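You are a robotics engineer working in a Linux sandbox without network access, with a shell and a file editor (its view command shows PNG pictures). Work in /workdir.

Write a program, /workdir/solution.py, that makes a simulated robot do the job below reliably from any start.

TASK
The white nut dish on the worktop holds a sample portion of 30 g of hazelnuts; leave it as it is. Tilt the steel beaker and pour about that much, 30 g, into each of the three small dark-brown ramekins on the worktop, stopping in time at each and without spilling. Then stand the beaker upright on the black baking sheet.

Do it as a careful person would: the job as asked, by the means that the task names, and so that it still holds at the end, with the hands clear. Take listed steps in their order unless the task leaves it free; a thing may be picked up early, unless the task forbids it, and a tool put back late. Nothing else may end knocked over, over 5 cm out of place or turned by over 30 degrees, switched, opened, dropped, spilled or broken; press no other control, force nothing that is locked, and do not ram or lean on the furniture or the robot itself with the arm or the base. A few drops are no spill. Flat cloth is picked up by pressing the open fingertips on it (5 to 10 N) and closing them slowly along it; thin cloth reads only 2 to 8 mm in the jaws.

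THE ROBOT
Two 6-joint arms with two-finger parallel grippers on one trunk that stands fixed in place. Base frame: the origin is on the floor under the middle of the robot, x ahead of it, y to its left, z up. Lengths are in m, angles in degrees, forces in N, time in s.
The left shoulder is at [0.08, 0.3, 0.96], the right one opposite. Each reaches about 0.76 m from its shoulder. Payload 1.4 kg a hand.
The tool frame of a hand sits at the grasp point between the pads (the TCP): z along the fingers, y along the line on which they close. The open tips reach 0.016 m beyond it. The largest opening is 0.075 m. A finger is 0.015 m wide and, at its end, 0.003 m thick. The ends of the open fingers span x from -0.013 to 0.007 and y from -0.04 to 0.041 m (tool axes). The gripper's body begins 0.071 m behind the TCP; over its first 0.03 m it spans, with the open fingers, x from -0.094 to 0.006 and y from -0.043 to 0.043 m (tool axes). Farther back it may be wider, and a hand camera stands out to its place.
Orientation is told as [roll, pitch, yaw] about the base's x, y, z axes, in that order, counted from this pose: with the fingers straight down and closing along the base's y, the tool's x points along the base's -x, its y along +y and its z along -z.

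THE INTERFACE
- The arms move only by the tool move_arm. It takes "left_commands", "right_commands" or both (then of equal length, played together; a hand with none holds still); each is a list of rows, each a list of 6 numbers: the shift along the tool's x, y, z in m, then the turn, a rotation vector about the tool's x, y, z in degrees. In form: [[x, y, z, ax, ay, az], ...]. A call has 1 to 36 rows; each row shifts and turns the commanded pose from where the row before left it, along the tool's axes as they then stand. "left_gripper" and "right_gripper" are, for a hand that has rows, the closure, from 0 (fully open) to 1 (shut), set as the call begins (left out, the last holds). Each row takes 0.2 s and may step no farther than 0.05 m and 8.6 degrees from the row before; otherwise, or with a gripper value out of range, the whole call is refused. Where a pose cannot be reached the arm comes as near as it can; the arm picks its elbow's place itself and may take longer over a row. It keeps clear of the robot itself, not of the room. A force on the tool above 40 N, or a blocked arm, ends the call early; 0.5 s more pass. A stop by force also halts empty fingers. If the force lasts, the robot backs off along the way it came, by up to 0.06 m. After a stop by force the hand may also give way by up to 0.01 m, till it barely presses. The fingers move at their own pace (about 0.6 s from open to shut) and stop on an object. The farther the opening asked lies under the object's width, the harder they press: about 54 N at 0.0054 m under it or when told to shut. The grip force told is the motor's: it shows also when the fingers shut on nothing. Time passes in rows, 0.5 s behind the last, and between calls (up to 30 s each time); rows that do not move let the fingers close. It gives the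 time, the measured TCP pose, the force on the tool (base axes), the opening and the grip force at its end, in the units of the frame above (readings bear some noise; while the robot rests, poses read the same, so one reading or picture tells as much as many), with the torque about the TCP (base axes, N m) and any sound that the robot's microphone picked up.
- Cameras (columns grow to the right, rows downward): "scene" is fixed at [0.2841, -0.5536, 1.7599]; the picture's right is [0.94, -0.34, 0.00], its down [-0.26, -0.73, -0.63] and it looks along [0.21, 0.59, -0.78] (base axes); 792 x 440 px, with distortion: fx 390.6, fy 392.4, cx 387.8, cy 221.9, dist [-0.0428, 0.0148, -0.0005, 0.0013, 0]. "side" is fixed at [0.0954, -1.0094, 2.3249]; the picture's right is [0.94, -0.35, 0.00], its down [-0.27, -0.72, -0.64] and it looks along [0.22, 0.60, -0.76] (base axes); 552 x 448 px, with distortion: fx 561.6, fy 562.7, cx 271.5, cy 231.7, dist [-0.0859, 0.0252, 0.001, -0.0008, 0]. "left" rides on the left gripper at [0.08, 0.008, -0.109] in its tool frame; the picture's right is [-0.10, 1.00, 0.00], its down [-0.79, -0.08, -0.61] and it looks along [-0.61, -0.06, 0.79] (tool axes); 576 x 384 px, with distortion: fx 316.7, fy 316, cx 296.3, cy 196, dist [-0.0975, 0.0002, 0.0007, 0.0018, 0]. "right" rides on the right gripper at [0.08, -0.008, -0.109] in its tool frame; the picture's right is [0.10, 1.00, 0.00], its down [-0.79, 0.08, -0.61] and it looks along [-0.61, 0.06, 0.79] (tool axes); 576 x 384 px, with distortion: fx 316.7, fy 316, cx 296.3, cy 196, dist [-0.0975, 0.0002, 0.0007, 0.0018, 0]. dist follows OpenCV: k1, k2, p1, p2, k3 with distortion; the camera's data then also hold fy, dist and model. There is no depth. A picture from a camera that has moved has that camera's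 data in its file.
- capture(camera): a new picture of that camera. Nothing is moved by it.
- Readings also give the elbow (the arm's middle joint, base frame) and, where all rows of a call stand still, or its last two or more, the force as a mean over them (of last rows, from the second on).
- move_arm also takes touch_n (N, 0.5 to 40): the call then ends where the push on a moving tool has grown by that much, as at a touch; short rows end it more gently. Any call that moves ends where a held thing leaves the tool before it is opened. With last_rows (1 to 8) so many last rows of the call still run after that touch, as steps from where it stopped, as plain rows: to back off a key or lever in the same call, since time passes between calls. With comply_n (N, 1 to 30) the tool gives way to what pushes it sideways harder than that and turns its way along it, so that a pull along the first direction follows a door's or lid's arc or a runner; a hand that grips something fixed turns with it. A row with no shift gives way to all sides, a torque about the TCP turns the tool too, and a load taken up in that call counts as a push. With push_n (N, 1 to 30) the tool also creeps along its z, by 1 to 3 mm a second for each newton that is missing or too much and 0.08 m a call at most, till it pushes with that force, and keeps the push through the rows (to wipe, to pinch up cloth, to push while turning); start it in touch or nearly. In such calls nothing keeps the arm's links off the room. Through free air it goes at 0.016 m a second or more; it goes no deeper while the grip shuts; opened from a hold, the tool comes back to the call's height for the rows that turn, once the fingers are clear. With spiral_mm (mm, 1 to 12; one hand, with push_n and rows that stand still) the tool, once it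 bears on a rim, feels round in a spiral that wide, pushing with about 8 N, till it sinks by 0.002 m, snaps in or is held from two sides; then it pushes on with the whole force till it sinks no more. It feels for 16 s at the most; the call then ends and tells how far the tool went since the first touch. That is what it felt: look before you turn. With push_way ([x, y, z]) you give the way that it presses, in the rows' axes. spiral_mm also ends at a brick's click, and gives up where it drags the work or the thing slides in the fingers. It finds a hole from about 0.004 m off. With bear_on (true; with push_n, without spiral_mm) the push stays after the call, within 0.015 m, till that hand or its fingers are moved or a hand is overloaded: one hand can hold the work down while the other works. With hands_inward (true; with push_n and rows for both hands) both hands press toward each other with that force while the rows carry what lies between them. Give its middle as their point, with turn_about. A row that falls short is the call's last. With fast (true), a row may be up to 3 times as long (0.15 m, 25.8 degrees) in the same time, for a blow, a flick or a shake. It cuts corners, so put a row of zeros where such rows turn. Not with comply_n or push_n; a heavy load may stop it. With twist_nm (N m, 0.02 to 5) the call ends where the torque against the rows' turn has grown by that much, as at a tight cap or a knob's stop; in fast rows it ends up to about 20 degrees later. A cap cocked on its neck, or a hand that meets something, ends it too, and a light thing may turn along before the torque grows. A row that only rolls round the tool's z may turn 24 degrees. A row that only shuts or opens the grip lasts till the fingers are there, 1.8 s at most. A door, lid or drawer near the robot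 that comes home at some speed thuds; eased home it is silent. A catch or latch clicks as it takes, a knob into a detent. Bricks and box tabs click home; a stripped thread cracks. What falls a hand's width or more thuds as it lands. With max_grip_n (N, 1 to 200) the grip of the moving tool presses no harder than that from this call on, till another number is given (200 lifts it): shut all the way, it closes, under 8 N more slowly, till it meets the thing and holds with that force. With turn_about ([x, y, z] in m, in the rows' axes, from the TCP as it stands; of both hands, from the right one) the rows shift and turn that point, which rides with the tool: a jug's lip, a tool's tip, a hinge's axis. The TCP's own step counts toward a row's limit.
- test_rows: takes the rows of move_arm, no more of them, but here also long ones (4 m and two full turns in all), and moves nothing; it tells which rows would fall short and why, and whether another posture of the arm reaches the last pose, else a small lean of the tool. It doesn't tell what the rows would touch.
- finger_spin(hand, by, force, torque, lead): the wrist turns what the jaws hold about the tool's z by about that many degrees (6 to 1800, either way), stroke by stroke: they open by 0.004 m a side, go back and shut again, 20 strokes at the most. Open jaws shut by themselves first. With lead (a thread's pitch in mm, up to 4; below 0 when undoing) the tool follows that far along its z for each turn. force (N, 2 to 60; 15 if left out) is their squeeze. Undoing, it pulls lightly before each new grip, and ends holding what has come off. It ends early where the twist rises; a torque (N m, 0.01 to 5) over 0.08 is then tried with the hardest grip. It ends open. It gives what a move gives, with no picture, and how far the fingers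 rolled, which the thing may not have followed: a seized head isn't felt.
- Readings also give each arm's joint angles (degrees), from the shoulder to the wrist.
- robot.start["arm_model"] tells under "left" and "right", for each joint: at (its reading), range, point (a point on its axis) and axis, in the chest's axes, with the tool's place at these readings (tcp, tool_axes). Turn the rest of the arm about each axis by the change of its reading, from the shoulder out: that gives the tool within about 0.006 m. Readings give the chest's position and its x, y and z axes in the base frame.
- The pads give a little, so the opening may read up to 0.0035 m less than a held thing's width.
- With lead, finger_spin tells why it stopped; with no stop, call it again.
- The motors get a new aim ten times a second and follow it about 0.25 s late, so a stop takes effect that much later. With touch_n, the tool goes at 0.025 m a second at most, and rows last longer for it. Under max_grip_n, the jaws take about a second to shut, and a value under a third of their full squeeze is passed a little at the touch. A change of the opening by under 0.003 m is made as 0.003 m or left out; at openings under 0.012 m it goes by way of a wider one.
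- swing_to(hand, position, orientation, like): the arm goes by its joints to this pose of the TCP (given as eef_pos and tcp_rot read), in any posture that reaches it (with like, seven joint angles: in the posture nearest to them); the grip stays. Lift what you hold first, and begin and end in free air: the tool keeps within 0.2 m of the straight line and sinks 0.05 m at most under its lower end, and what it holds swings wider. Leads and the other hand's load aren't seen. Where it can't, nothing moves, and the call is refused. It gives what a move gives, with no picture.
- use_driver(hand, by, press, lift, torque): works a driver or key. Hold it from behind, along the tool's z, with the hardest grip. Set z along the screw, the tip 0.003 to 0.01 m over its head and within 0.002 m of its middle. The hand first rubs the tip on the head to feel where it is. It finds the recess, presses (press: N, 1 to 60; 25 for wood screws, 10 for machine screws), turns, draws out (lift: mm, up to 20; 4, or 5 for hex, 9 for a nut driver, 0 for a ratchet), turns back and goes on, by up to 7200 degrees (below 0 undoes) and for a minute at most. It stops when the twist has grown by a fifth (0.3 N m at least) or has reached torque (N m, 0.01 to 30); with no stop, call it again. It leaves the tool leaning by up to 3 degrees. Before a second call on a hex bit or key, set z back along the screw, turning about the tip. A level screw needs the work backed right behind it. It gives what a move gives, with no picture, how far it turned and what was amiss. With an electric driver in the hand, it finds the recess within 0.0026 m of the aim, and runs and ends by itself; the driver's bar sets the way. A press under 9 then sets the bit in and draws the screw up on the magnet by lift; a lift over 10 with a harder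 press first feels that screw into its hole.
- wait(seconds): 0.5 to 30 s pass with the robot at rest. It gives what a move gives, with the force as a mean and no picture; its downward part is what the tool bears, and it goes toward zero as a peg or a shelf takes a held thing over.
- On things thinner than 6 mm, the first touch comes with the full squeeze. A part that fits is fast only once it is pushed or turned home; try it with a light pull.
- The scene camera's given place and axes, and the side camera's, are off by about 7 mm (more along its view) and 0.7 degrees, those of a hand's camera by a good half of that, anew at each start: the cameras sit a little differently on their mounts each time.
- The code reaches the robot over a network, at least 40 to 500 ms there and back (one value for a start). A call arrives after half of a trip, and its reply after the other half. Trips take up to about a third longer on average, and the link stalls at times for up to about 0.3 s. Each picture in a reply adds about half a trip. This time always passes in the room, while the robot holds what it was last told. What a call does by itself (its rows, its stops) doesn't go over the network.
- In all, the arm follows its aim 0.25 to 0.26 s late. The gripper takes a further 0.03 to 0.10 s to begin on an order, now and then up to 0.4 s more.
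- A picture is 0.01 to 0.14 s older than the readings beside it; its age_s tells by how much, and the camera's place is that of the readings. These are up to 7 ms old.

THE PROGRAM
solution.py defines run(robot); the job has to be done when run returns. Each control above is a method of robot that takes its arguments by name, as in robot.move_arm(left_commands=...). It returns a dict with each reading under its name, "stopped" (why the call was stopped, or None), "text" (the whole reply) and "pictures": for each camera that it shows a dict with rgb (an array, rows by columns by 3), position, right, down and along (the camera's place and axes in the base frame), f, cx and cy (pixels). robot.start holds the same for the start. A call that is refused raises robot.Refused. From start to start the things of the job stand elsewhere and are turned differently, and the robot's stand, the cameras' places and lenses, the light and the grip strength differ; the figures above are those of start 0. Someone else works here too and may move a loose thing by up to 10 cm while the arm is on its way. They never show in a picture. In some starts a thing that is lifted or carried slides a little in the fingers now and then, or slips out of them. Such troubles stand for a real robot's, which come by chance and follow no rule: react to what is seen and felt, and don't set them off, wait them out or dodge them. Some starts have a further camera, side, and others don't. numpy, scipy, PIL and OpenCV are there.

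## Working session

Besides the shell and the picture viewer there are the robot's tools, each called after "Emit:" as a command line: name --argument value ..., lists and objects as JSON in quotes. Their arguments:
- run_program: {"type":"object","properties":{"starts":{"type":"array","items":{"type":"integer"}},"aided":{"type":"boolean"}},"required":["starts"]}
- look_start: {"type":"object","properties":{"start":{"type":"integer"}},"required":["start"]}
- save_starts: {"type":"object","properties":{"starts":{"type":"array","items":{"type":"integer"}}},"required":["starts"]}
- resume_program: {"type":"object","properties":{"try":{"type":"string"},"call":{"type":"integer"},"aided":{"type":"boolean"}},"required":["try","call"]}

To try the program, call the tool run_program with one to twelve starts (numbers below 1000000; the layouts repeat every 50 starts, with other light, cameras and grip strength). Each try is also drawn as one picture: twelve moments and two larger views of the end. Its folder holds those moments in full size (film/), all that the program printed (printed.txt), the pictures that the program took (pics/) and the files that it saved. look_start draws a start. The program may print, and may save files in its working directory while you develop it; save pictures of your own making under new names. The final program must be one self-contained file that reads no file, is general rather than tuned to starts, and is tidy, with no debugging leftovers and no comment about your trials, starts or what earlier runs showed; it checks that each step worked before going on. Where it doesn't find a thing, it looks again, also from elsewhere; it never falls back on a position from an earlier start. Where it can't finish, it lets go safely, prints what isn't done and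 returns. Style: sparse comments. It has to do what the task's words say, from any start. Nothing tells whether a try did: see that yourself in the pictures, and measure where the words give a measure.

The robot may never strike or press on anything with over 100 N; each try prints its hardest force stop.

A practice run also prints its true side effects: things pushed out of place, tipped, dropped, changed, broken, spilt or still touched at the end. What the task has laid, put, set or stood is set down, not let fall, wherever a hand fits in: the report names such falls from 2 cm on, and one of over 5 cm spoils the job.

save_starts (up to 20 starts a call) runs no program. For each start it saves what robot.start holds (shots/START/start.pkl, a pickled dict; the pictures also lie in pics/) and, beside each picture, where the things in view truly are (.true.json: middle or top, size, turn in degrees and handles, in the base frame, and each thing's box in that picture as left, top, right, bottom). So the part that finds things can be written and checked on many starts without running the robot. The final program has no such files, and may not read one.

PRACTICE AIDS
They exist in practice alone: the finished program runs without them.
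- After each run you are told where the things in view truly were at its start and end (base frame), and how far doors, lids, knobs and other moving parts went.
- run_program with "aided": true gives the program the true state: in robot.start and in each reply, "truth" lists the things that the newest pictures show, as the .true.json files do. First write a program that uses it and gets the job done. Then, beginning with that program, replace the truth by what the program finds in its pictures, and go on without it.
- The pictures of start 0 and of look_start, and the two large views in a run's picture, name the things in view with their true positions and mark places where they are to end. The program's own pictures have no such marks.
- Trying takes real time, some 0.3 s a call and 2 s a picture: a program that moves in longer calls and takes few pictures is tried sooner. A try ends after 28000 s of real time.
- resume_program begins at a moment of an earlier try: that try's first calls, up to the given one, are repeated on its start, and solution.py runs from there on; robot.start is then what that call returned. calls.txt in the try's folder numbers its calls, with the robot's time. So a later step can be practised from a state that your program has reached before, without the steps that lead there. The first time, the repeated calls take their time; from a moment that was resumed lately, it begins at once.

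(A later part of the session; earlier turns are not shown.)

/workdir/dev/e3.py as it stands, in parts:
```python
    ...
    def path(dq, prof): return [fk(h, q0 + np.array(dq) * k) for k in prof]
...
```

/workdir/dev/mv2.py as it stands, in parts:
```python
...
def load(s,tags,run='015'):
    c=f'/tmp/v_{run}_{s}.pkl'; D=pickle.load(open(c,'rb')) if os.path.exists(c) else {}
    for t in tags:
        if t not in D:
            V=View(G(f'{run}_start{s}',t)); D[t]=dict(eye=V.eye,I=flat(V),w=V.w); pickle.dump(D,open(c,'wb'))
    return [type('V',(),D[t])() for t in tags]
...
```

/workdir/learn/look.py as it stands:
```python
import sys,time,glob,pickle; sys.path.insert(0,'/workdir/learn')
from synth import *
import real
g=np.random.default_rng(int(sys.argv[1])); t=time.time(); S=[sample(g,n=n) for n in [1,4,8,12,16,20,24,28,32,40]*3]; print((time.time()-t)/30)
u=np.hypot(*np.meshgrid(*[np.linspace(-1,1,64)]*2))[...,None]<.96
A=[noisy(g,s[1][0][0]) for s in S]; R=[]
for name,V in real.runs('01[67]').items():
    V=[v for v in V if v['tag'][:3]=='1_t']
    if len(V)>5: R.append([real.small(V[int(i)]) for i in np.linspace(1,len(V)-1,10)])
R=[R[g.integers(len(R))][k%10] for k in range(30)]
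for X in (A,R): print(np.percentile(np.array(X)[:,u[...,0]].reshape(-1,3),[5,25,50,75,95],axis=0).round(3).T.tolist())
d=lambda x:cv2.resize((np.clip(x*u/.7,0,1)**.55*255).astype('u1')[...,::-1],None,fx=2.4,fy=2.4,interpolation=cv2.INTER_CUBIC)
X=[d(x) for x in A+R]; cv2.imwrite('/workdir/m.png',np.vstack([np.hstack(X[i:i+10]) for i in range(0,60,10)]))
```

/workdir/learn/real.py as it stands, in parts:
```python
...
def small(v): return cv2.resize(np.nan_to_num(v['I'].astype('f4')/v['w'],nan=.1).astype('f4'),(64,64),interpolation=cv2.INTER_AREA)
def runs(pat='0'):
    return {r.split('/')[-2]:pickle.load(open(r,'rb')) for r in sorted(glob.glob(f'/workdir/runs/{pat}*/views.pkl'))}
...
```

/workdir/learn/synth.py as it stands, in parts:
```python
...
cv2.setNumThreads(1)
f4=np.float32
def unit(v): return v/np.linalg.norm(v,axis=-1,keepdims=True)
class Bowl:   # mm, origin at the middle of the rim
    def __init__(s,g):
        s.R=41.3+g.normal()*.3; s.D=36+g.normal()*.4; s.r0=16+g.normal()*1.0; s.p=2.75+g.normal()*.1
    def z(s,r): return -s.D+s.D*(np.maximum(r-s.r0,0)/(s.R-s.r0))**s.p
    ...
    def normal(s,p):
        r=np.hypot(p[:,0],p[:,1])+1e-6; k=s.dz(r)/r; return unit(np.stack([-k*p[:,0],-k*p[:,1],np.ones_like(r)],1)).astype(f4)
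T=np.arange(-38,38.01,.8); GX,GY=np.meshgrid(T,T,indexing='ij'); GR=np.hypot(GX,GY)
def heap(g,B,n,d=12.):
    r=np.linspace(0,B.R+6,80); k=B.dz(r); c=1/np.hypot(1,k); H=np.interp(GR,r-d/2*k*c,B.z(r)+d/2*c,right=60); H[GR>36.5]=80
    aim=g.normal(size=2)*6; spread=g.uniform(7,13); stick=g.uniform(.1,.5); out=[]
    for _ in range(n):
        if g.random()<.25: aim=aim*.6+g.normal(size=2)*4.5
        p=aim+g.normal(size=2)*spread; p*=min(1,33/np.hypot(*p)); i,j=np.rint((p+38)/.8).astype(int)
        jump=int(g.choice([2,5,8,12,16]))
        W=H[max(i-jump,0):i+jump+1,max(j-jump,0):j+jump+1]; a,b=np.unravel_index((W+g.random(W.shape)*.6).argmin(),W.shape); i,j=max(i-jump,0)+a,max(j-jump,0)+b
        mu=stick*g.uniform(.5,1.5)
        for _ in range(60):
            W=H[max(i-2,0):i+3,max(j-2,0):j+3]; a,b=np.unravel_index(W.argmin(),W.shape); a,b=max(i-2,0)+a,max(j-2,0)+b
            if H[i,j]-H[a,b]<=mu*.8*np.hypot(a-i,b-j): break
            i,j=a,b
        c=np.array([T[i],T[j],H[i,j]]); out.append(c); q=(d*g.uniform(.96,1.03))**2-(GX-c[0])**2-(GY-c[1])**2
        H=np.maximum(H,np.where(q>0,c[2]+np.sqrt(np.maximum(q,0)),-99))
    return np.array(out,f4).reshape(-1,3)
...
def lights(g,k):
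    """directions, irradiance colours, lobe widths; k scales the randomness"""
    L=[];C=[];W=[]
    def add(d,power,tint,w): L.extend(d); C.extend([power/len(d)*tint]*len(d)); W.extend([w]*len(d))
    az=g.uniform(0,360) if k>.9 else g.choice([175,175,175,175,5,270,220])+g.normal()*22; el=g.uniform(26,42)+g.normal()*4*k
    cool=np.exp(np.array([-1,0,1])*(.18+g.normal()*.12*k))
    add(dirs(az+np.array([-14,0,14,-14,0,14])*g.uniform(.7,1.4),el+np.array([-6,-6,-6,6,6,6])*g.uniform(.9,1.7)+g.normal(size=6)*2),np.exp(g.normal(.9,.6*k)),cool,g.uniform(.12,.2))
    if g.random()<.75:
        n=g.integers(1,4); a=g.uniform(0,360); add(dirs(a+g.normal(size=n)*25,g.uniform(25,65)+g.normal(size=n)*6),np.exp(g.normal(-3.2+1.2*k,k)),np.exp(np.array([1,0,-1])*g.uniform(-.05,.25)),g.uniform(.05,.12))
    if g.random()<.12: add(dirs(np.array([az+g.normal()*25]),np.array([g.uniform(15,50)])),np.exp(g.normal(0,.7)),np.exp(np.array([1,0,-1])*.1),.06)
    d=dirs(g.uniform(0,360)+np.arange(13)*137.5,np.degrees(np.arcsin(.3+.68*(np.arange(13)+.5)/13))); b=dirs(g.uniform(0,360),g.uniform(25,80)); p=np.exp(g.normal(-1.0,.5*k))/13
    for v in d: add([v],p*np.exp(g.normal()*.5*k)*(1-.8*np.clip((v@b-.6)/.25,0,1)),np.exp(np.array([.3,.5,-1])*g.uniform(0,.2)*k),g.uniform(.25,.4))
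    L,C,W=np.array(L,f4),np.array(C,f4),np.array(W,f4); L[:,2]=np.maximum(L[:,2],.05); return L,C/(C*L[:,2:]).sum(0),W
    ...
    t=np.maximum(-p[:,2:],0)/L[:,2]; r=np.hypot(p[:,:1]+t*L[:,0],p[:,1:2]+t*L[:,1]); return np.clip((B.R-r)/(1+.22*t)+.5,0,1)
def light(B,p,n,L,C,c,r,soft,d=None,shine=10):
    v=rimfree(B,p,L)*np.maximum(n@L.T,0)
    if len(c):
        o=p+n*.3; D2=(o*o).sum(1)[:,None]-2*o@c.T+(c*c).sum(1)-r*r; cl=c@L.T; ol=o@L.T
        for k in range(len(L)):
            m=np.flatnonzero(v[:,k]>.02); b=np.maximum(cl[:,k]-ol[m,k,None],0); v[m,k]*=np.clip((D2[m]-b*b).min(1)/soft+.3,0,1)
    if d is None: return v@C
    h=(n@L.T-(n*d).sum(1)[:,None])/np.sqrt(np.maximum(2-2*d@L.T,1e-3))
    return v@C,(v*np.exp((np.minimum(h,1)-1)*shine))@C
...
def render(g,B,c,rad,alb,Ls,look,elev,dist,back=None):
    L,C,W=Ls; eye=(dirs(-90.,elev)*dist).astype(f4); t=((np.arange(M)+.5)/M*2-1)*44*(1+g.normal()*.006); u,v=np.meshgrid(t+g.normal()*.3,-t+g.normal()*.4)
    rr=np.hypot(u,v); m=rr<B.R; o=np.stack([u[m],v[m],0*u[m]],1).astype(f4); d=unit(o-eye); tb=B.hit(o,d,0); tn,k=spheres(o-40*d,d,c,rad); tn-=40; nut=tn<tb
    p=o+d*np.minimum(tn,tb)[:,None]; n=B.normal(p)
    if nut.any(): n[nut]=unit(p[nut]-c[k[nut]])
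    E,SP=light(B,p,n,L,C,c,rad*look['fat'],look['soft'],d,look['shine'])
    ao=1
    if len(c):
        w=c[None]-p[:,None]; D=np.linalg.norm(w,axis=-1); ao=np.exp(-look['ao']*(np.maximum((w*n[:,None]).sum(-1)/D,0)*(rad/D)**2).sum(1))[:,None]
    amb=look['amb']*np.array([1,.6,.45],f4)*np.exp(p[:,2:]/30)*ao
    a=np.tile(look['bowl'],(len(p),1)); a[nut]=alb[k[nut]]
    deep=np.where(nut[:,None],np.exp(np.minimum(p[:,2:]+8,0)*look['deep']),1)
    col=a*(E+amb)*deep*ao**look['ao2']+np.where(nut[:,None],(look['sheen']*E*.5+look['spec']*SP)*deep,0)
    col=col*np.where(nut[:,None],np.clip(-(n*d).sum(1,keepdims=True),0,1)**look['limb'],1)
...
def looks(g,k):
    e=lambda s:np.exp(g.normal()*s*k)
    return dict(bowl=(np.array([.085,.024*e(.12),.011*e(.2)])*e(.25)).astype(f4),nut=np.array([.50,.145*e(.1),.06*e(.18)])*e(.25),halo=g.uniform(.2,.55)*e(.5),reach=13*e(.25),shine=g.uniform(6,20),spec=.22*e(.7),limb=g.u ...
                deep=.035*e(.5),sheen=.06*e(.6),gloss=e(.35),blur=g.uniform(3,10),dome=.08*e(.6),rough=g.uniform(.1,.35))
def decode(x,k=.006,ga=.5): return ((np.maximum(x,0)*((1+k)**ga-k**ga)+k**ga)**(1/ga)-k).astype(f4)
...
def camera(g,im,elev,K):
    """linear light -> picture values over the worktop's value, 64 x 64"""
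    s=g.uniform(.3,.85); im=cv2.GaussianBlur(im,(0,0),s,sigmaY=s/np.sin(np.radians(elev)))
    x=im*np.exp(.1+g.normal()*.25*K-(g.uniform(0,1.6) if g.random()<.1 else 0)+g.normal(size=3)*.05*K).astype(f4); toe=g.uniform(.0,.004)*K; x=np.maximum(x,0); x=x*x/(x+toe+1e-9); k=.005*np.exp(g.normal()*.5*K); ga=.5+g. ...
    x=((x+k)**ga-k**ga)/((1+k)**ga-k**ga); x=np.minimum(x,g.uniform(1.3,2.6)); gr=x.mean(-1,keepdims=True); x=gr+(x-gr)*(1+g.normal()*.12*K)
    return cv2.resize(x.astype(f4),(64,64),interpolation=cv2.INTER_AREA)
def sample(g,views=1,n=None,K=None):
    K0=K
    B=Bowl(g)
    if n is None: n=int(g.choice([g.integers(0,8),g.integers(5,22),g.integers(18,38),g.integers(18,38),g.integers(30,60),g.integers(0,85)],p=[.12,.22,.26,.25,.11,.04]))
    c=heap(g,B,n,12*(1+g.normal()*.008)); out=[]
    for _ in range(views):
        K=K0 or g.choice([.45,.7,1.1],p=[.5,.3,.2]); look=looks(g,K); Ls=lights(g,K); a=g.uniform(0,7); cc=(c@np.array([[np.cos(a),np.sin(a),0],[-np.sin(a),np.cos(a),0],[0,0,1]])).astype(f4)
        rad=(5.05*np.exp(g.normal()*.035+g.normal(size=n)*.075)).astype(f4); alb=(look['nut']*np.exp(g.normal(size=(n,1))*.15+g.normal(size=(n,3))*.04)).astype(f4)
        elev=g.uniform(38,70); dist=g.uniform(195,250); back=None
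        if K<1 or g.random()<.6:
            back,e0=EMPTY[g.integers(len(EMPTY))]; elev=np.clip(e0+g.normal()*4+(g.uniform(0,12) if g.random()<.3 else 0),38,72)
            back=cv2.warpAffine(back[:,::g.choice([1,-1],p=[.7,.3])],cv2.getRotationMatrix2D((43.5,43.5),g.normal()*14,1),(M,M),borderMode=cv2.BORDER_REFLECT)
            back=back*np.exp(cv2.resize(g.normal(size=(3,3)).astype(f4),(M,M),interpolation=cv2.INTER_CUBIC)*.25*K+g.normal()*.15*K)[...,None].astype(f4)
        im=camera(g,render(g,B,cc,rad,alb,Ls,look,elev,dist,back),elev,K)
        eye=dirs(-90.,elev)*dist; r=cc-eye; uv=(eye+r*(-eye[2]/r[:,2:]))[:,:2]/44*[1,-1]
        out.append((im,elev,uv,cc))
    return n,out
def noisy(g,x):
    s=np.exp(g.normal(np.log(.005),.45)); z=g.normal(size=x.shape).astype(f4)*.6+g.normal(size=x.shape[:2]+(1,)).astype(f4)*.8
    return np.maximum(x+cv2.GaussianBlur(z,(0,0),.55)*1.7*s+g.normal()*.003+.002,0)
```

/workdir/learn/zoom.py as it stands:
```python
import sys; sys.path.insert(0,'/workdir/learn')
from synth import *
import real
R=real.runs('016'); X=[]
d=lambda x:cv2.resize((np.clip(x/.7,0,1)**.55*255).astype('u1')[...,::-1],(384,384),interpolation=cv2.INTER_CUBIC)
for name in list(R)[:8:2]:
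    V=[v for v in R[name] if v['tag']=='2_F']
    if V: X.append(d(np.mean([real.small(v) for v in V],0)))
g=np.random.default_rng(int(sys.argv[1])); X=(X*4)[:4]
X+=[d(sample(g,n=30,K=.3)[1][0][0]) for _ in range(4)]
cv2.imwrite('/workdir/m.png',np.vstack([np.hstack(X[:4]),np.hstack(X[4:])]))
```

View /workdir/m.png

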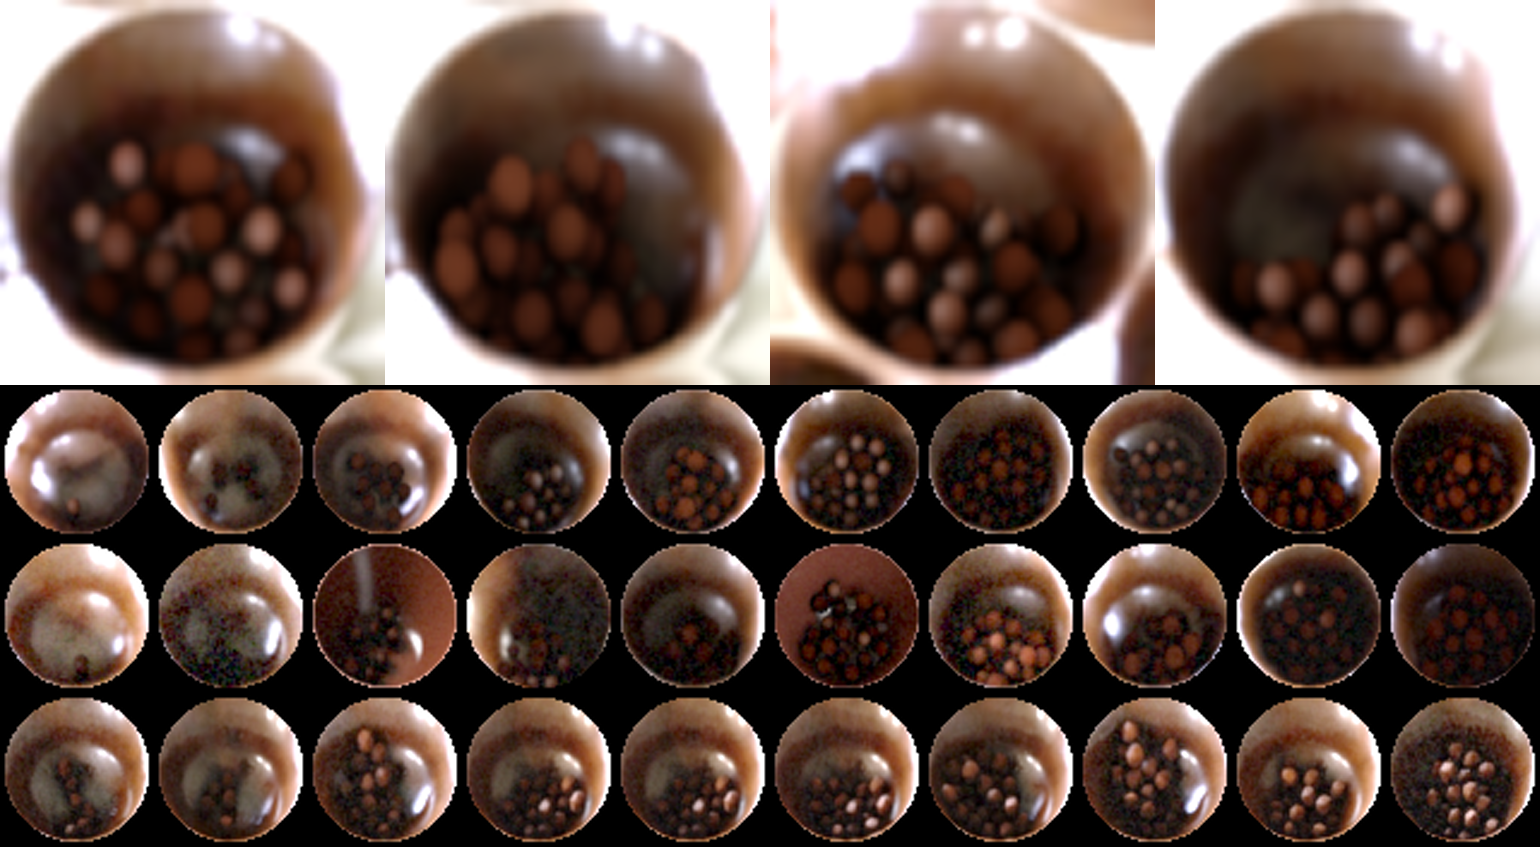

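```bash
cd /workdir/learn; python - <<'E'
s=open('synth.py').read()
s=s.replace("def light(B,p,n,L,C,c,r,soft,d=None,shine=10):","def light(B,p,n,L,C,c,r,soft,d=None,shine=10,own=None):")
s=s.replace("cl=c@L.T; ol=o@L.T\n","cl=c@L.T; ol=o@L.T\n        if own is not None: D2[own]=1e4\n")
s=s.replace("d,look['shine'])","d,look['shine'],(np.flatnonzero(nut),k[nut]))")
s=s.replace("spec=.22*e(.7)","spec=.16*e(.7)")
open('synth.py','w').write(s)
E
python zoom.py 1 && cp ../m.png ../m1.png && python look.py 4 && python -c "
import cv2,numpy as np
a=cv2.imread('/workdir/m1.png')[384:]; b=cv2.imread('/workdir/m.png'); b=np.vstack([b[:308],b[-154:]]); a=cv2.resize(a,(b.shape[1],385)); cv2.imwrite('/workdir/m.png',np.vstack([a,b]))" && echo ok
```

```text
0.03516891797383626
[[0.008, 0.049, 0.129, 0.282, 0.687], [0.002, 0.02, 0.063, 0.164, 0.486], [0.0, 0.011, 0.038, 0.115, 0.445]]
[[0.013, 0.045, 0.119, 0.248, 0.597], [0.005, 0.019, 0.055, 0.137, 0.447], [0.003, 0.011, 0.032, 0.088, 0.42]]
ok
```

View /workdir/m.png

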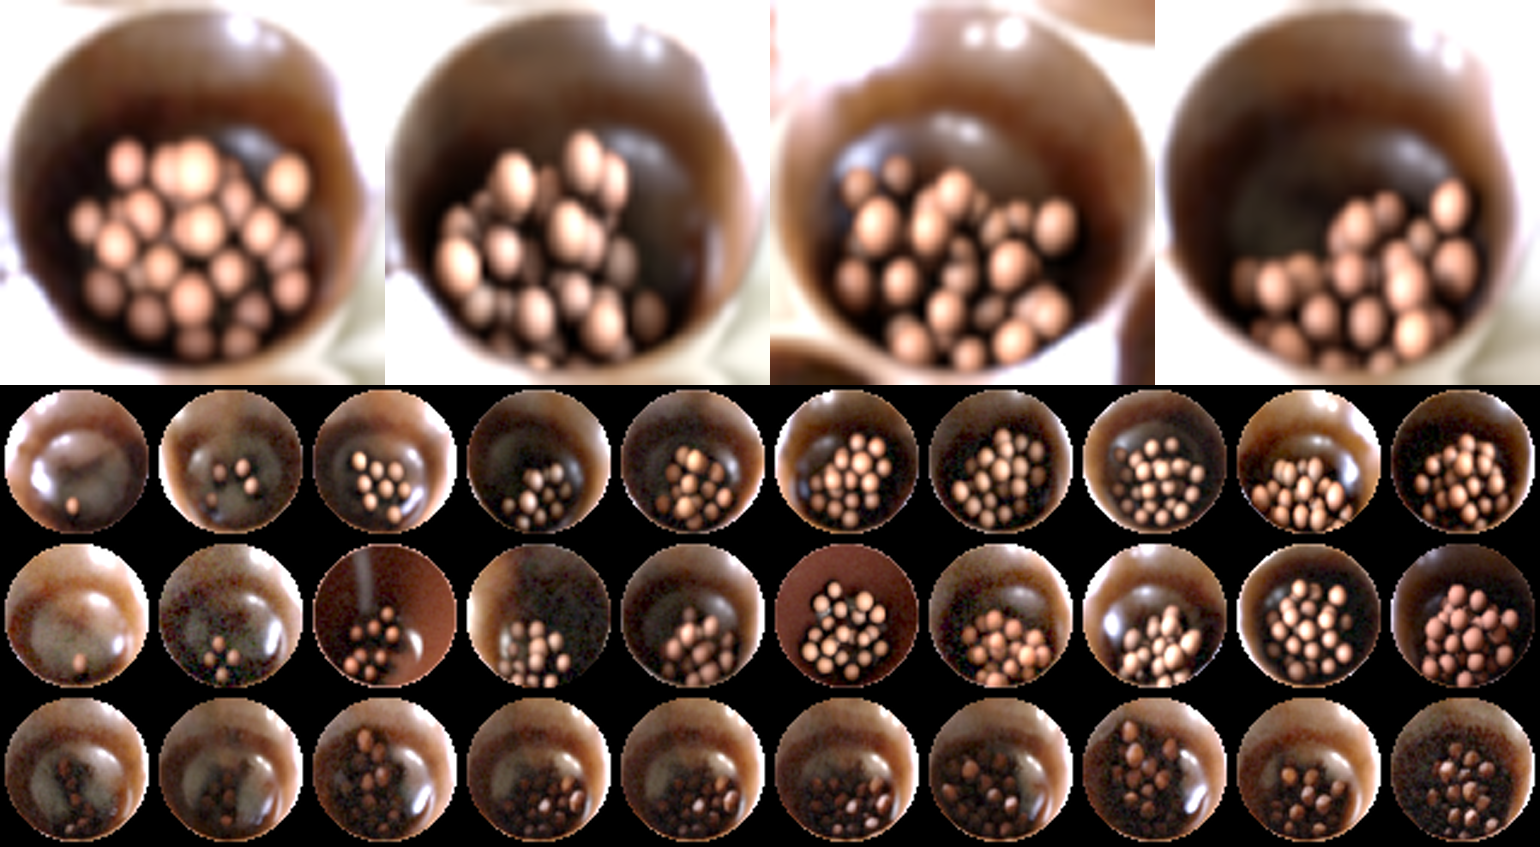

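```bash
cd /workdir/learn; python - <<'E'
s=open('synth.py').read()
s=s.replace("f4=np.float32\n","f4=np.float32\nimport json\nP=dict(el=24.,win=2.,alb=.3,green=.29,spec=.08,sheen=.03,deep=.04,limb=.4,halo=.35,reach=13.,rad=5.05,fat=1.15,ao2=.3,blur=.55,amb=.04,shine=12.,noise=.005,vary=.15,tall=1.3)\nif os.path.exists('/workdir/learn/P.json'): P.update(json.load(open('/workdir/learn/P.json')))\n",1)
s=s.replace("el=g.uniform(26,42)+g.normal()*4*k","el=P['el']+g.normal()*6*k").replace("np.exp(g.normal(.9,.6*k))","P['win']*np.exp(g.normal(0,.6*k))").replace("*g.uniform(.9,1.7)+g.normal(size=6)","*P['tall']*g.uniform(.7,1.3)+g.normal(size=6)")
s=s.replace("nut=np.array([.50,.145*e(.1),.06*e(.18)])*e(.25)","nut=P['alb']*np.array([1,P['green']*e(.12),P['green']*.41*e(.2)])*e(.35)")
s=s.replace("halo=g.uniform(.2,.55)*e(.5),reach=13*e(.25),shine=g.uniform(6,20),spec=.16*e(.7),limb=g.uniform(0,.9)","halo=P['halo']*e(.6),reach=P['reach']*e(.2),shine=P['shine']*e(.5),spec=P['spec']*e(.7),limb=P['limb']*e(.7)")
s=s.replace("fat=g.uniform(1.1,1.25)","fat=P['fat']*e(.06)").replace("ao2=.3*e(.5)","ao2=P['ao2']*e(.5)").replace("amb=.04*e(.6)","amb=P['amb']*e(.6)").replace("deep=.035*e(.5),sheen=.06*e(.6)","deep=P['deep']*e(.5),sheen=P['sheen']*e(.6)")
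s=s.replace("s=g.uniform(.3,.85)","s=P['blur']*g.uniform(.55,1.5)").replace("rad=(5.05*np.exp(g.normal()*.035","rad=(P['rad']*np.exp(g.normal()*.035").replace("g.normal(size=(n,1))*.15","g.normal(size=(n,1))*P['vary']").replace("np.log(.005),.45","np.log(P['noise']),.45")
s=s.replace("def sample(g,views=1,n=None,K=None):","def sample(g,views=1,n=None,K=None,c=None):").replace("    c=heap(g,B,n,12*(1+g.normal()*.008)); out=[]","    if c is None: c=heap(g,B,n,12*(1+g.normal()*.008))\n    out=[]")
open('synth.py','w').write(s)
E
cat > fit.py <<'E'
import sys,re; sys.path.insert(0,'/workdir/learn')
import synth; from synth import *
import real
u,v=np.meshgrid(*[np.linspace(-1,1,64)]*2); mask=np.hypot(u/.62,(v-.2)/.6)<1
def feats(x):
    G=lambda a,s:cv2.GaussianBlur(a,(0,0),s); m=x.mean(-1); g=np.log(G(m,.7)+.02); f=list(np.percentile(g[mask],[5,25,50,75,92,99]))
    r=np.sqrt(np.maximum(x[...,0],0)+.01)
    for a,b in ((.01,.7),(.7,1.3),(1.3,2.4),(2.4,4.5)):
        d=(G(r,a) if a>.1 else r)-G(r,b); d=d[mask]; f+=[np.log(d.std()),np.log(np.percentile(d,98)),np.log(-np.percentile(d,10))]
    d=(G(r,1.2)-G(r,3))[mask]; X=G(x,.8)[mask]
    for lo,hi in ((97,100),(88,97)):
        c=X[(d>=np.percentile(d,lo))&(d<=np.percentile(d,hi))].mean(0)+.005; f+=[np.log(c[0]),np.log(c[0]/c[1]),np.log(c[1]/c[2])]
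    f+=[g[mask&(u<0)].mean()-g[mask&(u>0)].mean(),g[mask&(v<.2)].mean()-g[mask&(v>.2)].mean()]
    return f
fin,mid=[],[]
for name,V in real.runs('01[67]').items():
    if name=='017_start4': continue
    for k in '012':
        W=[w for w in V if w['tag'].startswith(k+'_t')]
        if len(W)>2:
            fin.append(feats(real.small(W[-1]))); L=[w for w in W[:-1]]
            if k!='0': mid+=[feats(real.small(w)) for w in L[len(L)//4:]]
fin,mid=np.array(fin),np.array(mid); Q=[15,50,85]
g=np.random.default_rng(0); NS=[int(g.integers(23,35)) for _ in range(36)]+[int(g.integers(6,27)) for _ in range(36)]; HS=[heap(g,Bowl(g),n) for n in NS]
names=list(P); P0=dict(P); SC=dict(el=.15,rad=.04,fat=.06,green=.12,reach=.15,blur=.25,noise=.25,tall=.3)
def cost(z,seed=0,full=False):
    for k,t in zip(names,z): P[k]=P0[k]*np.exp(t*SC.get(k,.45))
    F=[]
    for i,(n,c) in enumerate(zip(NS,HS)):
        g=np.random.default_rng(i+100*seed); F.append(feats(noisy(g,sample(g,n=n,K=.3,c=c)[1][0][0])))
    F=np.array(F); r=np.r_[[(np.percentile(a,Q,0)-np.percentile(b,Q,0)).mean(0)/b.std(0) for a,b in ((F[:36],fin),(F[36:],mid))]].ravel()
    return r
if __name__=='__main__':
    from multiprocessing import Pool
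    z=np.zeros(len(names))
    with Pool(2) as p:
        for it in range(6):
            R=p.starmap(cost,[(z,it)]+[(z+.6*e,it) for e in np.eye(len(z))]); r=R[0]; J=(np.array(R[1:])-r).T/.6
            print(it,np.sqrt(np.mean(r**2)).round(2),flush=True); z=z+np.clip(np.linalg.solve(J.T@J+.6*np.eye(len(z)),-J.T@r-.15*z),-1.2,1.2)
    r=cost(z,9); print(r.round(1),np.sqrt(np.mean(r**2))); print({k:round(v,3) for k,v in P.items()}); json.dump(P,open('P.json','w'))
E
time python fit.py && python zoom.py 1 && cp ../m.png ../m1.png && python look.py 4 && python -c "
import cv2,numpy as np
a=cv2.imread('/workdir/m1.png')[384:]; b=cv2.imread('/workdir/m.png'); b=np.vstack([b[:308],b[-154:]]); a=cv2.resize(a,(b.shape[1],385)); cv2.imwrite('/workdir/m.png',np.vstack([a,b]))" && echo ok
```

```text
0 1.43
1 0.72
2 0.47
3 0.49
4 0.44
5 0.44
[-0.4  0.2  0.   0.3  0.  -0.5 -0.  -0.4  0.2  0.2  0.1  0.2  0.2  0.5
  0.  -0.1  0.2 -0.5 -0.4  0.2  0.6 -0.4 -0.8 -0.4  0.5 -1.2 -0.2 -0.
 -0.2 -0.4 -0.5 -0.6  0.  -0.2  0.3  0.1  0.   0.2  0.3  0.4  0.1  0.2
 -0.1  0.2 -0.6  0.3  0.4 -0.2 -0.6 -0.1  1.4 -1.1] 0.4378618119959207
{'el': np.float64(22.142), 'win': np.float64(3.465), 'alb': np.float64(0.138), 'green': np.float64(0.263), 'spec': np.float64(0.121), 'sheen': np.float64(0.028), 'deep': np.float64(0.069), 'limb': np.float64(0.375), 'halo': np.float64(0.25), 'reach': np.float64(11.055), 'rad': np.float64(4.738), 'fat': np.float64(1.108), 'ao2': np.float64(0.283), 'blur': np.float64(0.378), 'amb': np.float64(0.038), 'shine': np.float64(11.044), 'noise': np.float64(0.006), 'vary': np.float64(0.137), 'tall': np.float64(1.057)}
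0.039760462443033856
[[0.006, 0.039, 0.107, 0.239, 0.6], [0.0, 0.016, 0.053, 0.138, 0.446], [0.0, 0.009, 0.032, 0.094, 0.425]]
[[0.014, 0.053, 0.129, 0.254, 0.591], [0.006, 0.021, 0.063, 0.145, 0.435], [0.003, 0.013, 0.036, 0.095, 0.401]]
ok
real	3m5.879s
user	5m31.490s
sys	0m0.408s
```

View /workdir/m.png

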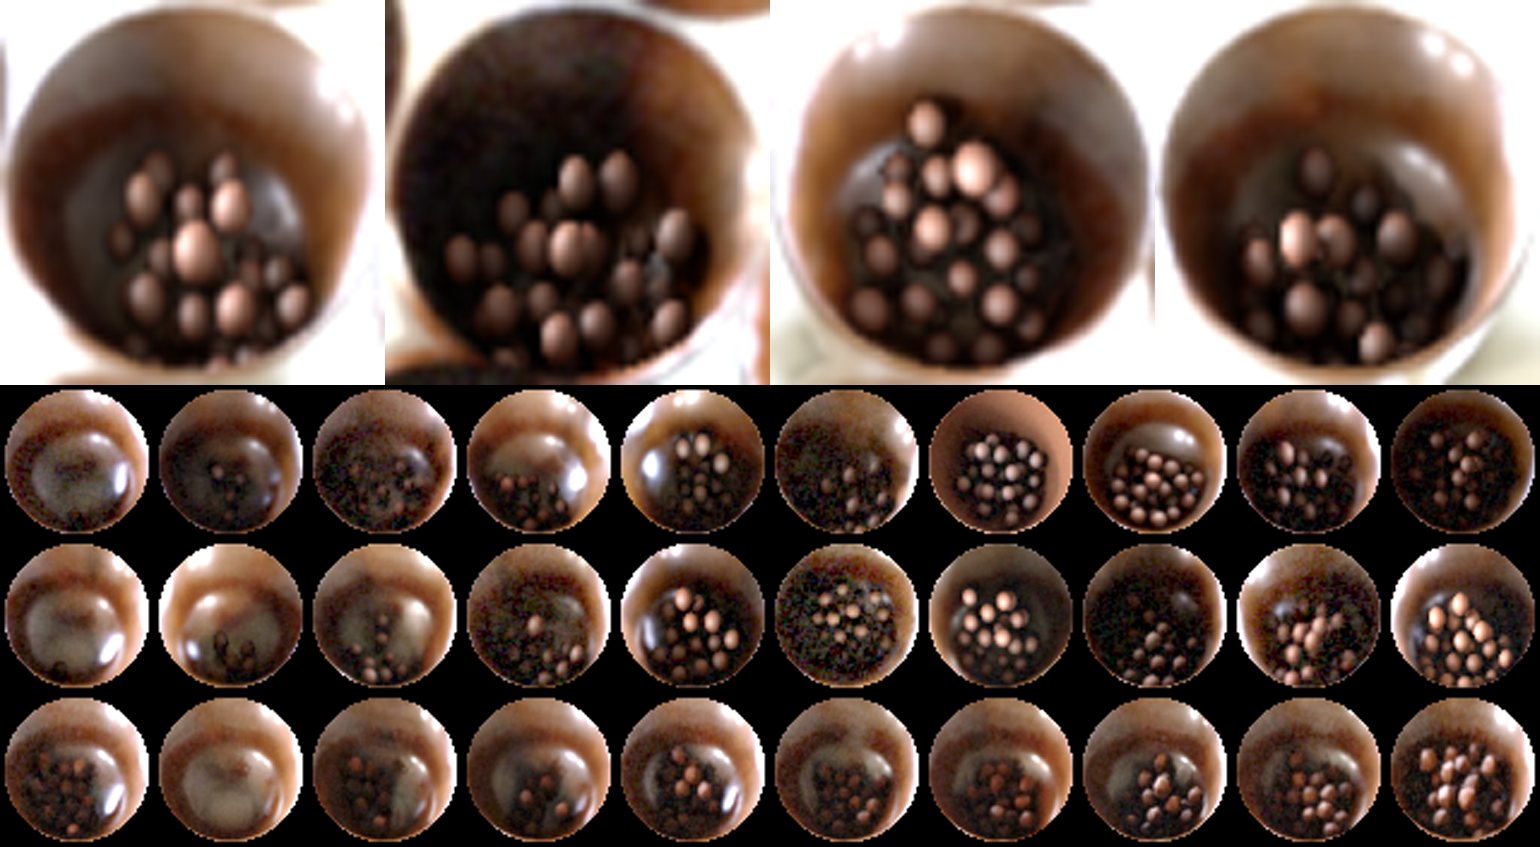

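```bash
cd /workdir/learn; df -h /workdir | tail -1; python - <<'E'
import json
P=json.load(open('P.json')); P.update(amb=.07,alb=.165,deep=.06,spec=.105,noise=.0055,rad=4.8,el=23.,win=3.0); json.dump(P,open('P.json','w'))
s=open('synth.py').read()
s=s.replace("aim=g.normal(size=2)*6; spread=g.uniform(7,13)","aim=g.normal(size=2)*6; spread=g.uniform(7,15)")
s=s.replace("g.choice([.45,.7,1.1],p=[.5,.3,.2])","g.choice([.4,.7,1.1],p=[.55,.3,.15])")
open('synth.py','w').write(s)
E
cat > gen.py <<'E'
import sys; sys.path.insert(0,'/workdir/learn')
from synth import *
seed,N=int(sys.argv[1]),int(sys.argv[2]); g=np.random.default_rng(seed)
X=np.lib.format.open_memmap(f'x{seed}.npy','w+','u1',(N,64,64,3)); D=np.zeros((N,16,16),'f2'); Y=np.zeros((N,2),'f4'); t=(np.arange(16)+.5)/8-1; i=0
while i<N:
    n,out=sample(g,2)
    for im,elev,uv,cc in out[:N-i]:
        X[i]=np.rint(np.sqrt(np.clip(im/2.6,0,1))*255); Y[i]=n,elev
        if n:
            r=np.hypot(*uv.T); uv=uv*np.minimum(1,.88/np.maximum(r,1e-6))[:,None]
            a,b=[np.exp(-.5*((t-uv[:,k,None])/.11)**2) for k in (0,1)]; D[i]=(b/b.sum(1,keepdims=True)).T@(a/a.sum(1,keepdims=True))
        i+=1
X.flush(); np.savez(f'y{seed}.npz',D=D,Y=Y)
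E
(nohup python gen.py 1 40000 > g1.log 2>&1 &) ; (nohup python gen.py 2 40000 > g2.log 2>&1 &) 
cat > net.py <<'E'
import os; os.environ.setdefault('OPENBLAS_NUM_THREADS','1')
import numpy as np, cv2, pickle
from numpy.lib.stride_tricks import as_strided
cv2.setNumThreads(1); f4=np.float32
U,V=np.meshgrid(*[(np.arange(64)+.5)/32-1]*2); MASK=(np.hypot(U,V)<.94)[...,None].astype(f4)
MIX=np.array([[.4,1.,0.],[.4,-1.,.7],[.2,0.,-.7]],f4)
def prep(x): return (np.log((np.maximum(x,0)+.03)/.15).astype(f4)@MIX)*MASK
def cols(x,k,s,d):
    p=(d*(k-1)+1-s)//2; x=np.pad(x,((0,0),(p,p),(p,p),(0,0))); b,h,w,c=x.shape; o=(h-d*(k-1)-1)//s+1; t=x.strides
    return as_strided(x,(b,o,o,k,k,c),(t[0],t[1]*s,t[2]*s,t[1]*d,t[2]*d,t[3])).reshape(b*o*o,k*k*c),o
def uncols(gy,W,shape,k,s,d):
    b,h,w,c=shape; p=(d*(k-1)+1-s)//2; o=gy.shape[1]
    if s==1: 
        C,_=cols(gy,k,1,d); return (C@W.reshape(k,k,c,-1)[::-1,::-1].transpose(0,1,3,2).reshape(-1,c)).reshape(shape)
    G=np.zeros((b,h+2*p,w+2*p,c),f4); g2=gy.reshape(-1,gy.shape[-1]); W=W.reshape(k,k,c,-1)
    for i in range(k):
        for j in range(k): G[:,i*d:i*d+o*s:s,j*d:j*d+o*s:s]+=(g2@W[i,j].T).reshape(b,o,o,c)
    return G[:,p:p+h,p:p+w]
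u16,v16=np.meshgrid(*[(np.arange(16)+.5)/8-1]*2)
ARCH={'A':[(4,2,1,12),(4,2,1,20),(3,1,1,20),(3,1,2,16),(3,1,3,12)],'B':[(4,2,1,16),(3,1,1,16),(4,2,1,24),(3,1,1,24),(3,1,2,24),(3,1,3,16)]}
class Net:
    def __init__(s,arch,seed=0):
        g=np.random.default_rng(seed); s.L=ARCH[arch]; s.at=[i for i,l in enumerate(s.L) if l[1]==2][-1]+1; s.W=[]; c=3
        for i,(k,_,_,o) in enumerate(s.L):
            c+=3*(i==s.at); s.W+=[(g.normal(size=(k*k*c,o))*np.sqrt(1.8/(k*k*c))).astype(f4),np.zeros(o,f4)]; c=o
        s.W+=[(g.normal(size=(c,1))*.05).astype(f4),np.zeros(1,f4)]
    def fwd(s,x,elev):
        s.keep=[]; b=len(x)
        for i,(k,st,d,o) in enumerate(s.L):
            if i==s.at: x=np.concatenate([x,np.stack(np.broadcast_arrays(u16,v16,((elev-50)/10)[:,None,None]),-1).astype(f4)],-1)
            C,n=cols(x,k,st,d); y=C@s.W[2*i]; y+=s.W[2*i+1]; m=np.where(y>0,f4(1),f4(.1)); y*=m; s.keep.append((C,x.shape,m)); x=y.reshape(b,n,n,o)
        s.top=x; return ((x@s.W[-2])[...,0]+s.W[-1])*f4(.25)
    def back(s,gd):
        gd=gd*f4(.25); G=[None]*len(s.W); G[-2]=s.top.reshape(-1,s.top.shape[-1]).T@gd.reshape(-1,1); G[-1]=gd.sum()[None]; gy=gd[...,None]*s.W[-2][:,0]
        for i in range(len(s.L))[::-1]:
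            C,shape,m=s.keep[i]; k,st,d,o=s.L[i]; g=gy.reshape(-1,o)*m; G[2*i]=C.T@g; G[2*i+1]=g.sum(0)
            if i:
                gy=uncols(g.reshape(gy.shape),s.W[2*i],shape,k,st,d)
                if i==s.at: gy=gy[...,:-3]
        return G
    def count(s,x,elev): return np.concatenate([s.fwd(prep(x[i:i+32]),elev[i:i+32]).sum((1,2)) for i in range(0,len(x),32)])
    def save(s,f): pickle.dump((s.L,s.at,s.W),open(f,'wb'))
def load(f):
    n=Net('A'); n.L,n.at,n.W=pickle.load(open(f,'rb')); return n
class Adam:
    def __init__(s,W): s.m=[0*w for w in W]; s.v=[0*w for w in W]; s.t=0; s.norm=None
    def step(s,W,G,lr,wd=.02):
        s.t+=1; n=np.sqrt(sum((g*g).sum() for g in G)); s.norm=n if s.norm is None else .98*s.norm+.02*min(n,2*s.norm); k=min(1,2*s.norm/n)
        for w,g,m,v in zip(W,G,s.m,s.v):
            g=g*k; m+=.1*(g-m); v+=.005*(g*g-v); w-=(lr*(m/(1-.9**s.t)/(np.sqrt(v/(1-.995**s.t))+1e-8)+wd*w)).astype(f4)
E
cat > train.py <<'E'
import sys,time,glob; sys.path.insert(0,'/workdir/learn')
from net import *
class Data:
    def __init__(s,seeds):
        s.X=[np.load(f'/workdir/learn/x{k}.npy',mmap_mode='r') for k in seeds]; Z=[np.load(f'/workdir/learn/y{k}.npz') for k in seeds]; s.D=[z['D'] for z in Z]; s.Y=[z['Y'] for z in Z]
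        g=np.random.default_rng(0); z=g.normal(size=(600,64,3)).astype(f4)*.6+g.normal(size=(600,64,1)).astype(f4)*.8; z=np.tile(z,(1,1,1))
        s.noise=cv2.GaussianBlur(g.normal(size=(700,700,3)).astype(f4)*.6+g.normal(size=(700,700,1)).astype(f4)*.8,(0,0),.55)*1.7; s.lut=((np.arange(256)/255)**2*2.6).astype(f4)
    def grain(s,g,x,level):
        for im in x:
            i,j=g.integers(0,636,2); im+=s.noise[i:i+64,j:j+64]*f4(level*np.exp(g.normal()*.55))+f4(g.normal()*.003+.002)
        return x
    def batch(s,g,b,test=False):
        k=0 if test else g.integers(len(s.X)); i=np.arange(test-1,test-1+b) if test else np.sort(g.integers(1000,len(s.Y[k]),b))
        x=s.lut[s.X[k][i]]; D=s.D[k][i].astype(f4); Y=s.Y[k][i]
        if not test:
            f=g.random(b)<.3; x[f]=x[f,:,::-1]; D[f]=D[f,:,::-1]; x*=np.exp(g.normal(size=(b,1,1,1))*.07+g.normal(size=(b,1,1,3))*.03).astype(f4)
        return s.grain(g,x,.0048),Y[:,1]+g.normal(size=b).astype(f4)*1.5,Y[:,0],D
def synth_grad(d,n,D,wd):
    e=d.sum((1,2))-n; sc=1+n/16; return (2*wd*(d-D)/np.sqrt(sc)[:,None,None]+(np.clip(e/sc,-1.5,1.5)/sc)[:,None,None]).astype(f4)
def test(net,data):
    g=np.random.default_rng(0); x,el,n,_=data.batch(g,1000,1); e=net.count(x,el)-n; m=(n>19)&(n<37)
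    return 'synth 20-36: bias %.2f sd %.2f | <8: %.2f'%(e[m].mean(),e[m].std(),np.sqrt(np.mean(e[n<8]**2)))
if __name__=='__main__':
    arch,steps,out=sys.argv[1],int(sys.argv[2]),sys.argv[3]; data=Data([int(a) for a in sys.argv[4].split(',')]); net=load(arch) if arch.endswith('.pkl') else Net(arch); opt=Adam(net.W); g=np.random.default_rng(steps); t=time.time(); b=16
    print(sum(w.size for w in net.W),'weights')
    for it in range(steps):
        x,el,n,D=data.batch(g,b); d=net.fwd(prep(x),el); f=it/steps
        opt.step(net.W,net.back(synth_grad(d,n,D,6*(1-.7*f))/b),2e-3*min(1,(it+1)/300)*(.01+.99*(1-f)))
        if (it+1)%(steps//10)==0: print(it+1,int(time.time()-t),test(net,data),flush=True); net.save(out)
E
sleep 5; cat g1.log
```

```text
/dev/vda        252G  4.1G   78G   6% /
```

```bash
cd /workdir; python dev/lay.py | cut -c1-3,26-150 | sed 's/0\././g' | head -20; cat dev/p1.py; python - <<'E'
import cv2,numpy as np
ims=[cv2.imread(f'/workdir/shots/{s}/pics/000_scene.png') for s in (5,17,13,30)]
cv2.imwrite('/workdir/m.png',np.vstack([np.hstack(ims[:2]),np.hstack(ims[2:])]))
E
```

```text
 0 ] B(.70,-.04) R.69 L.72 | (.52, .04)R.58 L.53 (.65, .10)R.71 L.62 (.48, .29)R.72 L.42 | S(.64,-.27)  164 H 
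 1 ] B(.71,-.10) R.68 L.77 | (.48, .07)R.56 L.48 (.67, .10)R.73 L.65 (.64, .26)R.81 L.58 | S(.61,-.32)   88 H 
 2 ] B(.72,-.06) R.70 L.75 | (.51, .15)R.64 L.47 (.73, .19)R.83 L.68 (.67, .32)R.87 L.61 | S(.62,-.25)  164 H 
 3 ] B(.58,-.15) R.54 L.69 | (.47,-.03)R.49 L.52 (.62, .03)R.65 L.62 (.52, .20)R.68 L.47 | S(.56,-.35)   94 H 
 4 (.68,-.16) R.63 L.77 | (.43,-.04)R.45 L.50 (.62, .04)R.65 L.62 (.48, .16)R.62 L.44 | S(.46,-.28)  110 H [.
 5 ] B(.77,-.08) R.74 L.80 | (.52, .03)R.56 L.53 (.72, .11)R.78 L.69 (.59, .24)R.76 L.53 | S(.71,-.34)  154 H 
 6 ] B(.61,-.03) R.61 L.64 | (.46, .01)R.51 L.50 (.63, .12)R.71 L.60 (.43, .24)R.66 L.37 | S(.47,-.28)    0 H 
 7 (.64,-.16) R.59 L.74 | (.46,-.11)R.44 L.58 (.62, .03)R.65 L.62 (.47, .08)R.56 L.47 | S(.61,-.39) -153 H [.
 9 (.64,.03) R.66 L.64 | (.51, .05)R.57 L.52 (.62, .18)R.74 L.58 (.49, .23)R.68 L.44 | S(.60,-.21) -174 H [.3
10 ] B(.58,-.12) R.55 L.67 | (.44, .01)R.49 L.47 (.57, .05)R.62 L.57 (.45, .25)R.67 L.39 | S(.40,-.31)   85 H 
12 ] B(.73,-.11) R.70 L.79 | (.47, .01)R.52 L.50 (.67, .07)R.71 L.65 (.61, .22)R.76 L.55 | S(.55,-.29)   -4 H 
13 ] B(.80,-.07) R.78 L.83 | (.53, .05)R.58 L.53 (.71, .09)R.76 L.68 (.56, .21)R.71 L.50 | S(.68,-.36)   78 H 
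14 (.65,-.10) R.62 L.71 | (.52,-.04)R.53 L.57 (.66, .01)R.68 L.66 (.51, .17)R.66 L.47 | S(.58,-.30)  -46 H [.
15 (.78,-.02) R.77 L.79 | (.61, .07)R.66 L.60 (.73, .19)R.83 L.68 (.54, .29)R.76 L.48 | S(.61,-.25)   23 H [.
16 ] B(.58,-.16) R.54 L.69 | (.52,-.01)R.55 L.56 (.66, .04)R.69 L.66 (.49, .21)R.67 L.43 | S(.65,-.34)  163 H 
17 ] B(.60,-.07) R.58 L.65 | (.42, .05)R.50 L.43 (.56, .14)R.67 L.53 (.41, .27)R.67 L.35 | S(.57,-.30)  140 H 
18 ] B(.75,.02) R.76 L.75 | (.58, .12)R.67 L.55 (.77, .18)R.86 L.72 (.59, .26)R.78 L.54 | S(.71,-.20)  167 H [
19 ] B(.71,-.11) R.68 L.77 | (.52, .02)R.56 L.54 (.66, .10)R.72 L.63 (.62, .24)R.78 L.57 | S(.65,-.32)    7 H 
20 ] B(.64,-.07) R.62 L.68 | (.46, .01)R.51 L.49 (.56, .15)R.67 L.52 (.39, .17)R.58 L.35 | S(.48,-.25)    6 H 
21 (.76,-.14) R.72 L.83 | (.63,-.01)R.63 L.65 (.66, .12)R.73 L.62 (.61, .24)R.77 L.56 | S(.53,-.35)   -6 H [.
import sys; sys.path.insert(0,'dev')
exec(open('src/a_kin.py').read()); exec(open('src/e_plan.py').read())
from lay import load
np.set_printoptions(precision=3,suppress=True,linewidth=170)
def reach(hand,g,h,room=0,eta=0):
    for d in np.arange(.8,.4,-.001):
        p=arm_base(hand)+[d,0,0]; p[2]=TOP+h; R=hand_axes(eta,g); q=inverse(hand,p,R)
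        if joint_room(q)>=room and np.linalg.norm(forward(hand,q)[0]-p)<1e-4: return d
for g,h in [(30,.095),(25,.09),(22,.09),(20,.09),(17,.09),(15,.095),(10,.1),(8,.105),(5,.11),(2,.11)]:
    print(g,h,'clear %.3f'%(h-.08*np.cos(np.radians(g))+.109*np.sin(np.radians(g))-.018),reach('right',g,h),reach('right',g,h,-8),reach('right',g,h,0,20))
def sheet_gap(p,S):
    c=np.array(S['centre'][:2]); R=turn(2,S['yaw'])[:2,:2]; d=np.abs((p[...,:2]-c)@R)-[.12,.09]
    return np.linalg.norm(np.maximum(d,0),axis=-1)
def clear(hand,spot,hd,g,h,L):
    R=hand_axes(hd,g); p=at_height(spot,TOP+h); pts=p-np.outer([0,.035,.07],R[:,2])+R@[.084,0,-.117]
    rams=np.array([r['centre'] for r in L['ram']])
    side=np.linalg.norm(pts[:,None,:2]-rams[:,:2],axis=-1)-.045-.02; up=pts[:,2:]-.018-.961
    c=np.maximum(side*.6,up).min()
    c=min(c,np.maximum((sheet_gap(pts,L['sheet'][0])-.02)*.6,pts[:,2]-.018-.938).min())
    q=np.array([inverse(hand,p-R[:,2]*b,R) for b in (0,.07)])
    ok=np.linalg.norm(forward(hand,q[0])[0]-p)<1e-4
    return min(c,(joint_room(q)+5)*.003) if ok else -1
def best(hand,spot,L,G=(20,)):
    return max((min(clear(hand,spot,bearing(hand,spot)+e,g,.09,L),.025)-abs(e)*1e-4,e,g) for e in range(-45,46,15) for g in G)
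for s,L in load().items():
    b=np.array(L['beaker'][0]['centre']); rams=np.array([r['centre'] for r in L['ram']])
    out=[]
    for x in np.arange(rams[:,0].min()+.01,.72,.02):
        for y in np.arange(-.24,.2,.02):
            p=np.array([x,y]); own=min(np.linalg.norm(rams[:,:2]-p,axis=1).min()-.045-.032,sheet_gap(p,L['sheet'][0])-.028)
            if own<.02 or max(np.hypot(x-.06,y+.3),np.hypot(x-.06,y-.3))>.72 or y>rams[:,1].min(): continue
            l,r=best('left',p,L),best('right',p,L)
            out.append((min(own*.6,l[0],r[0]),x,y,own,*l,*r))
    print(s,'far %.2f'%np.hypot(rams[:,0]-.06,rams[:,1]+.3).max(),np.array(best('right',b,L)),np.array(max(out)) if out else None)
```

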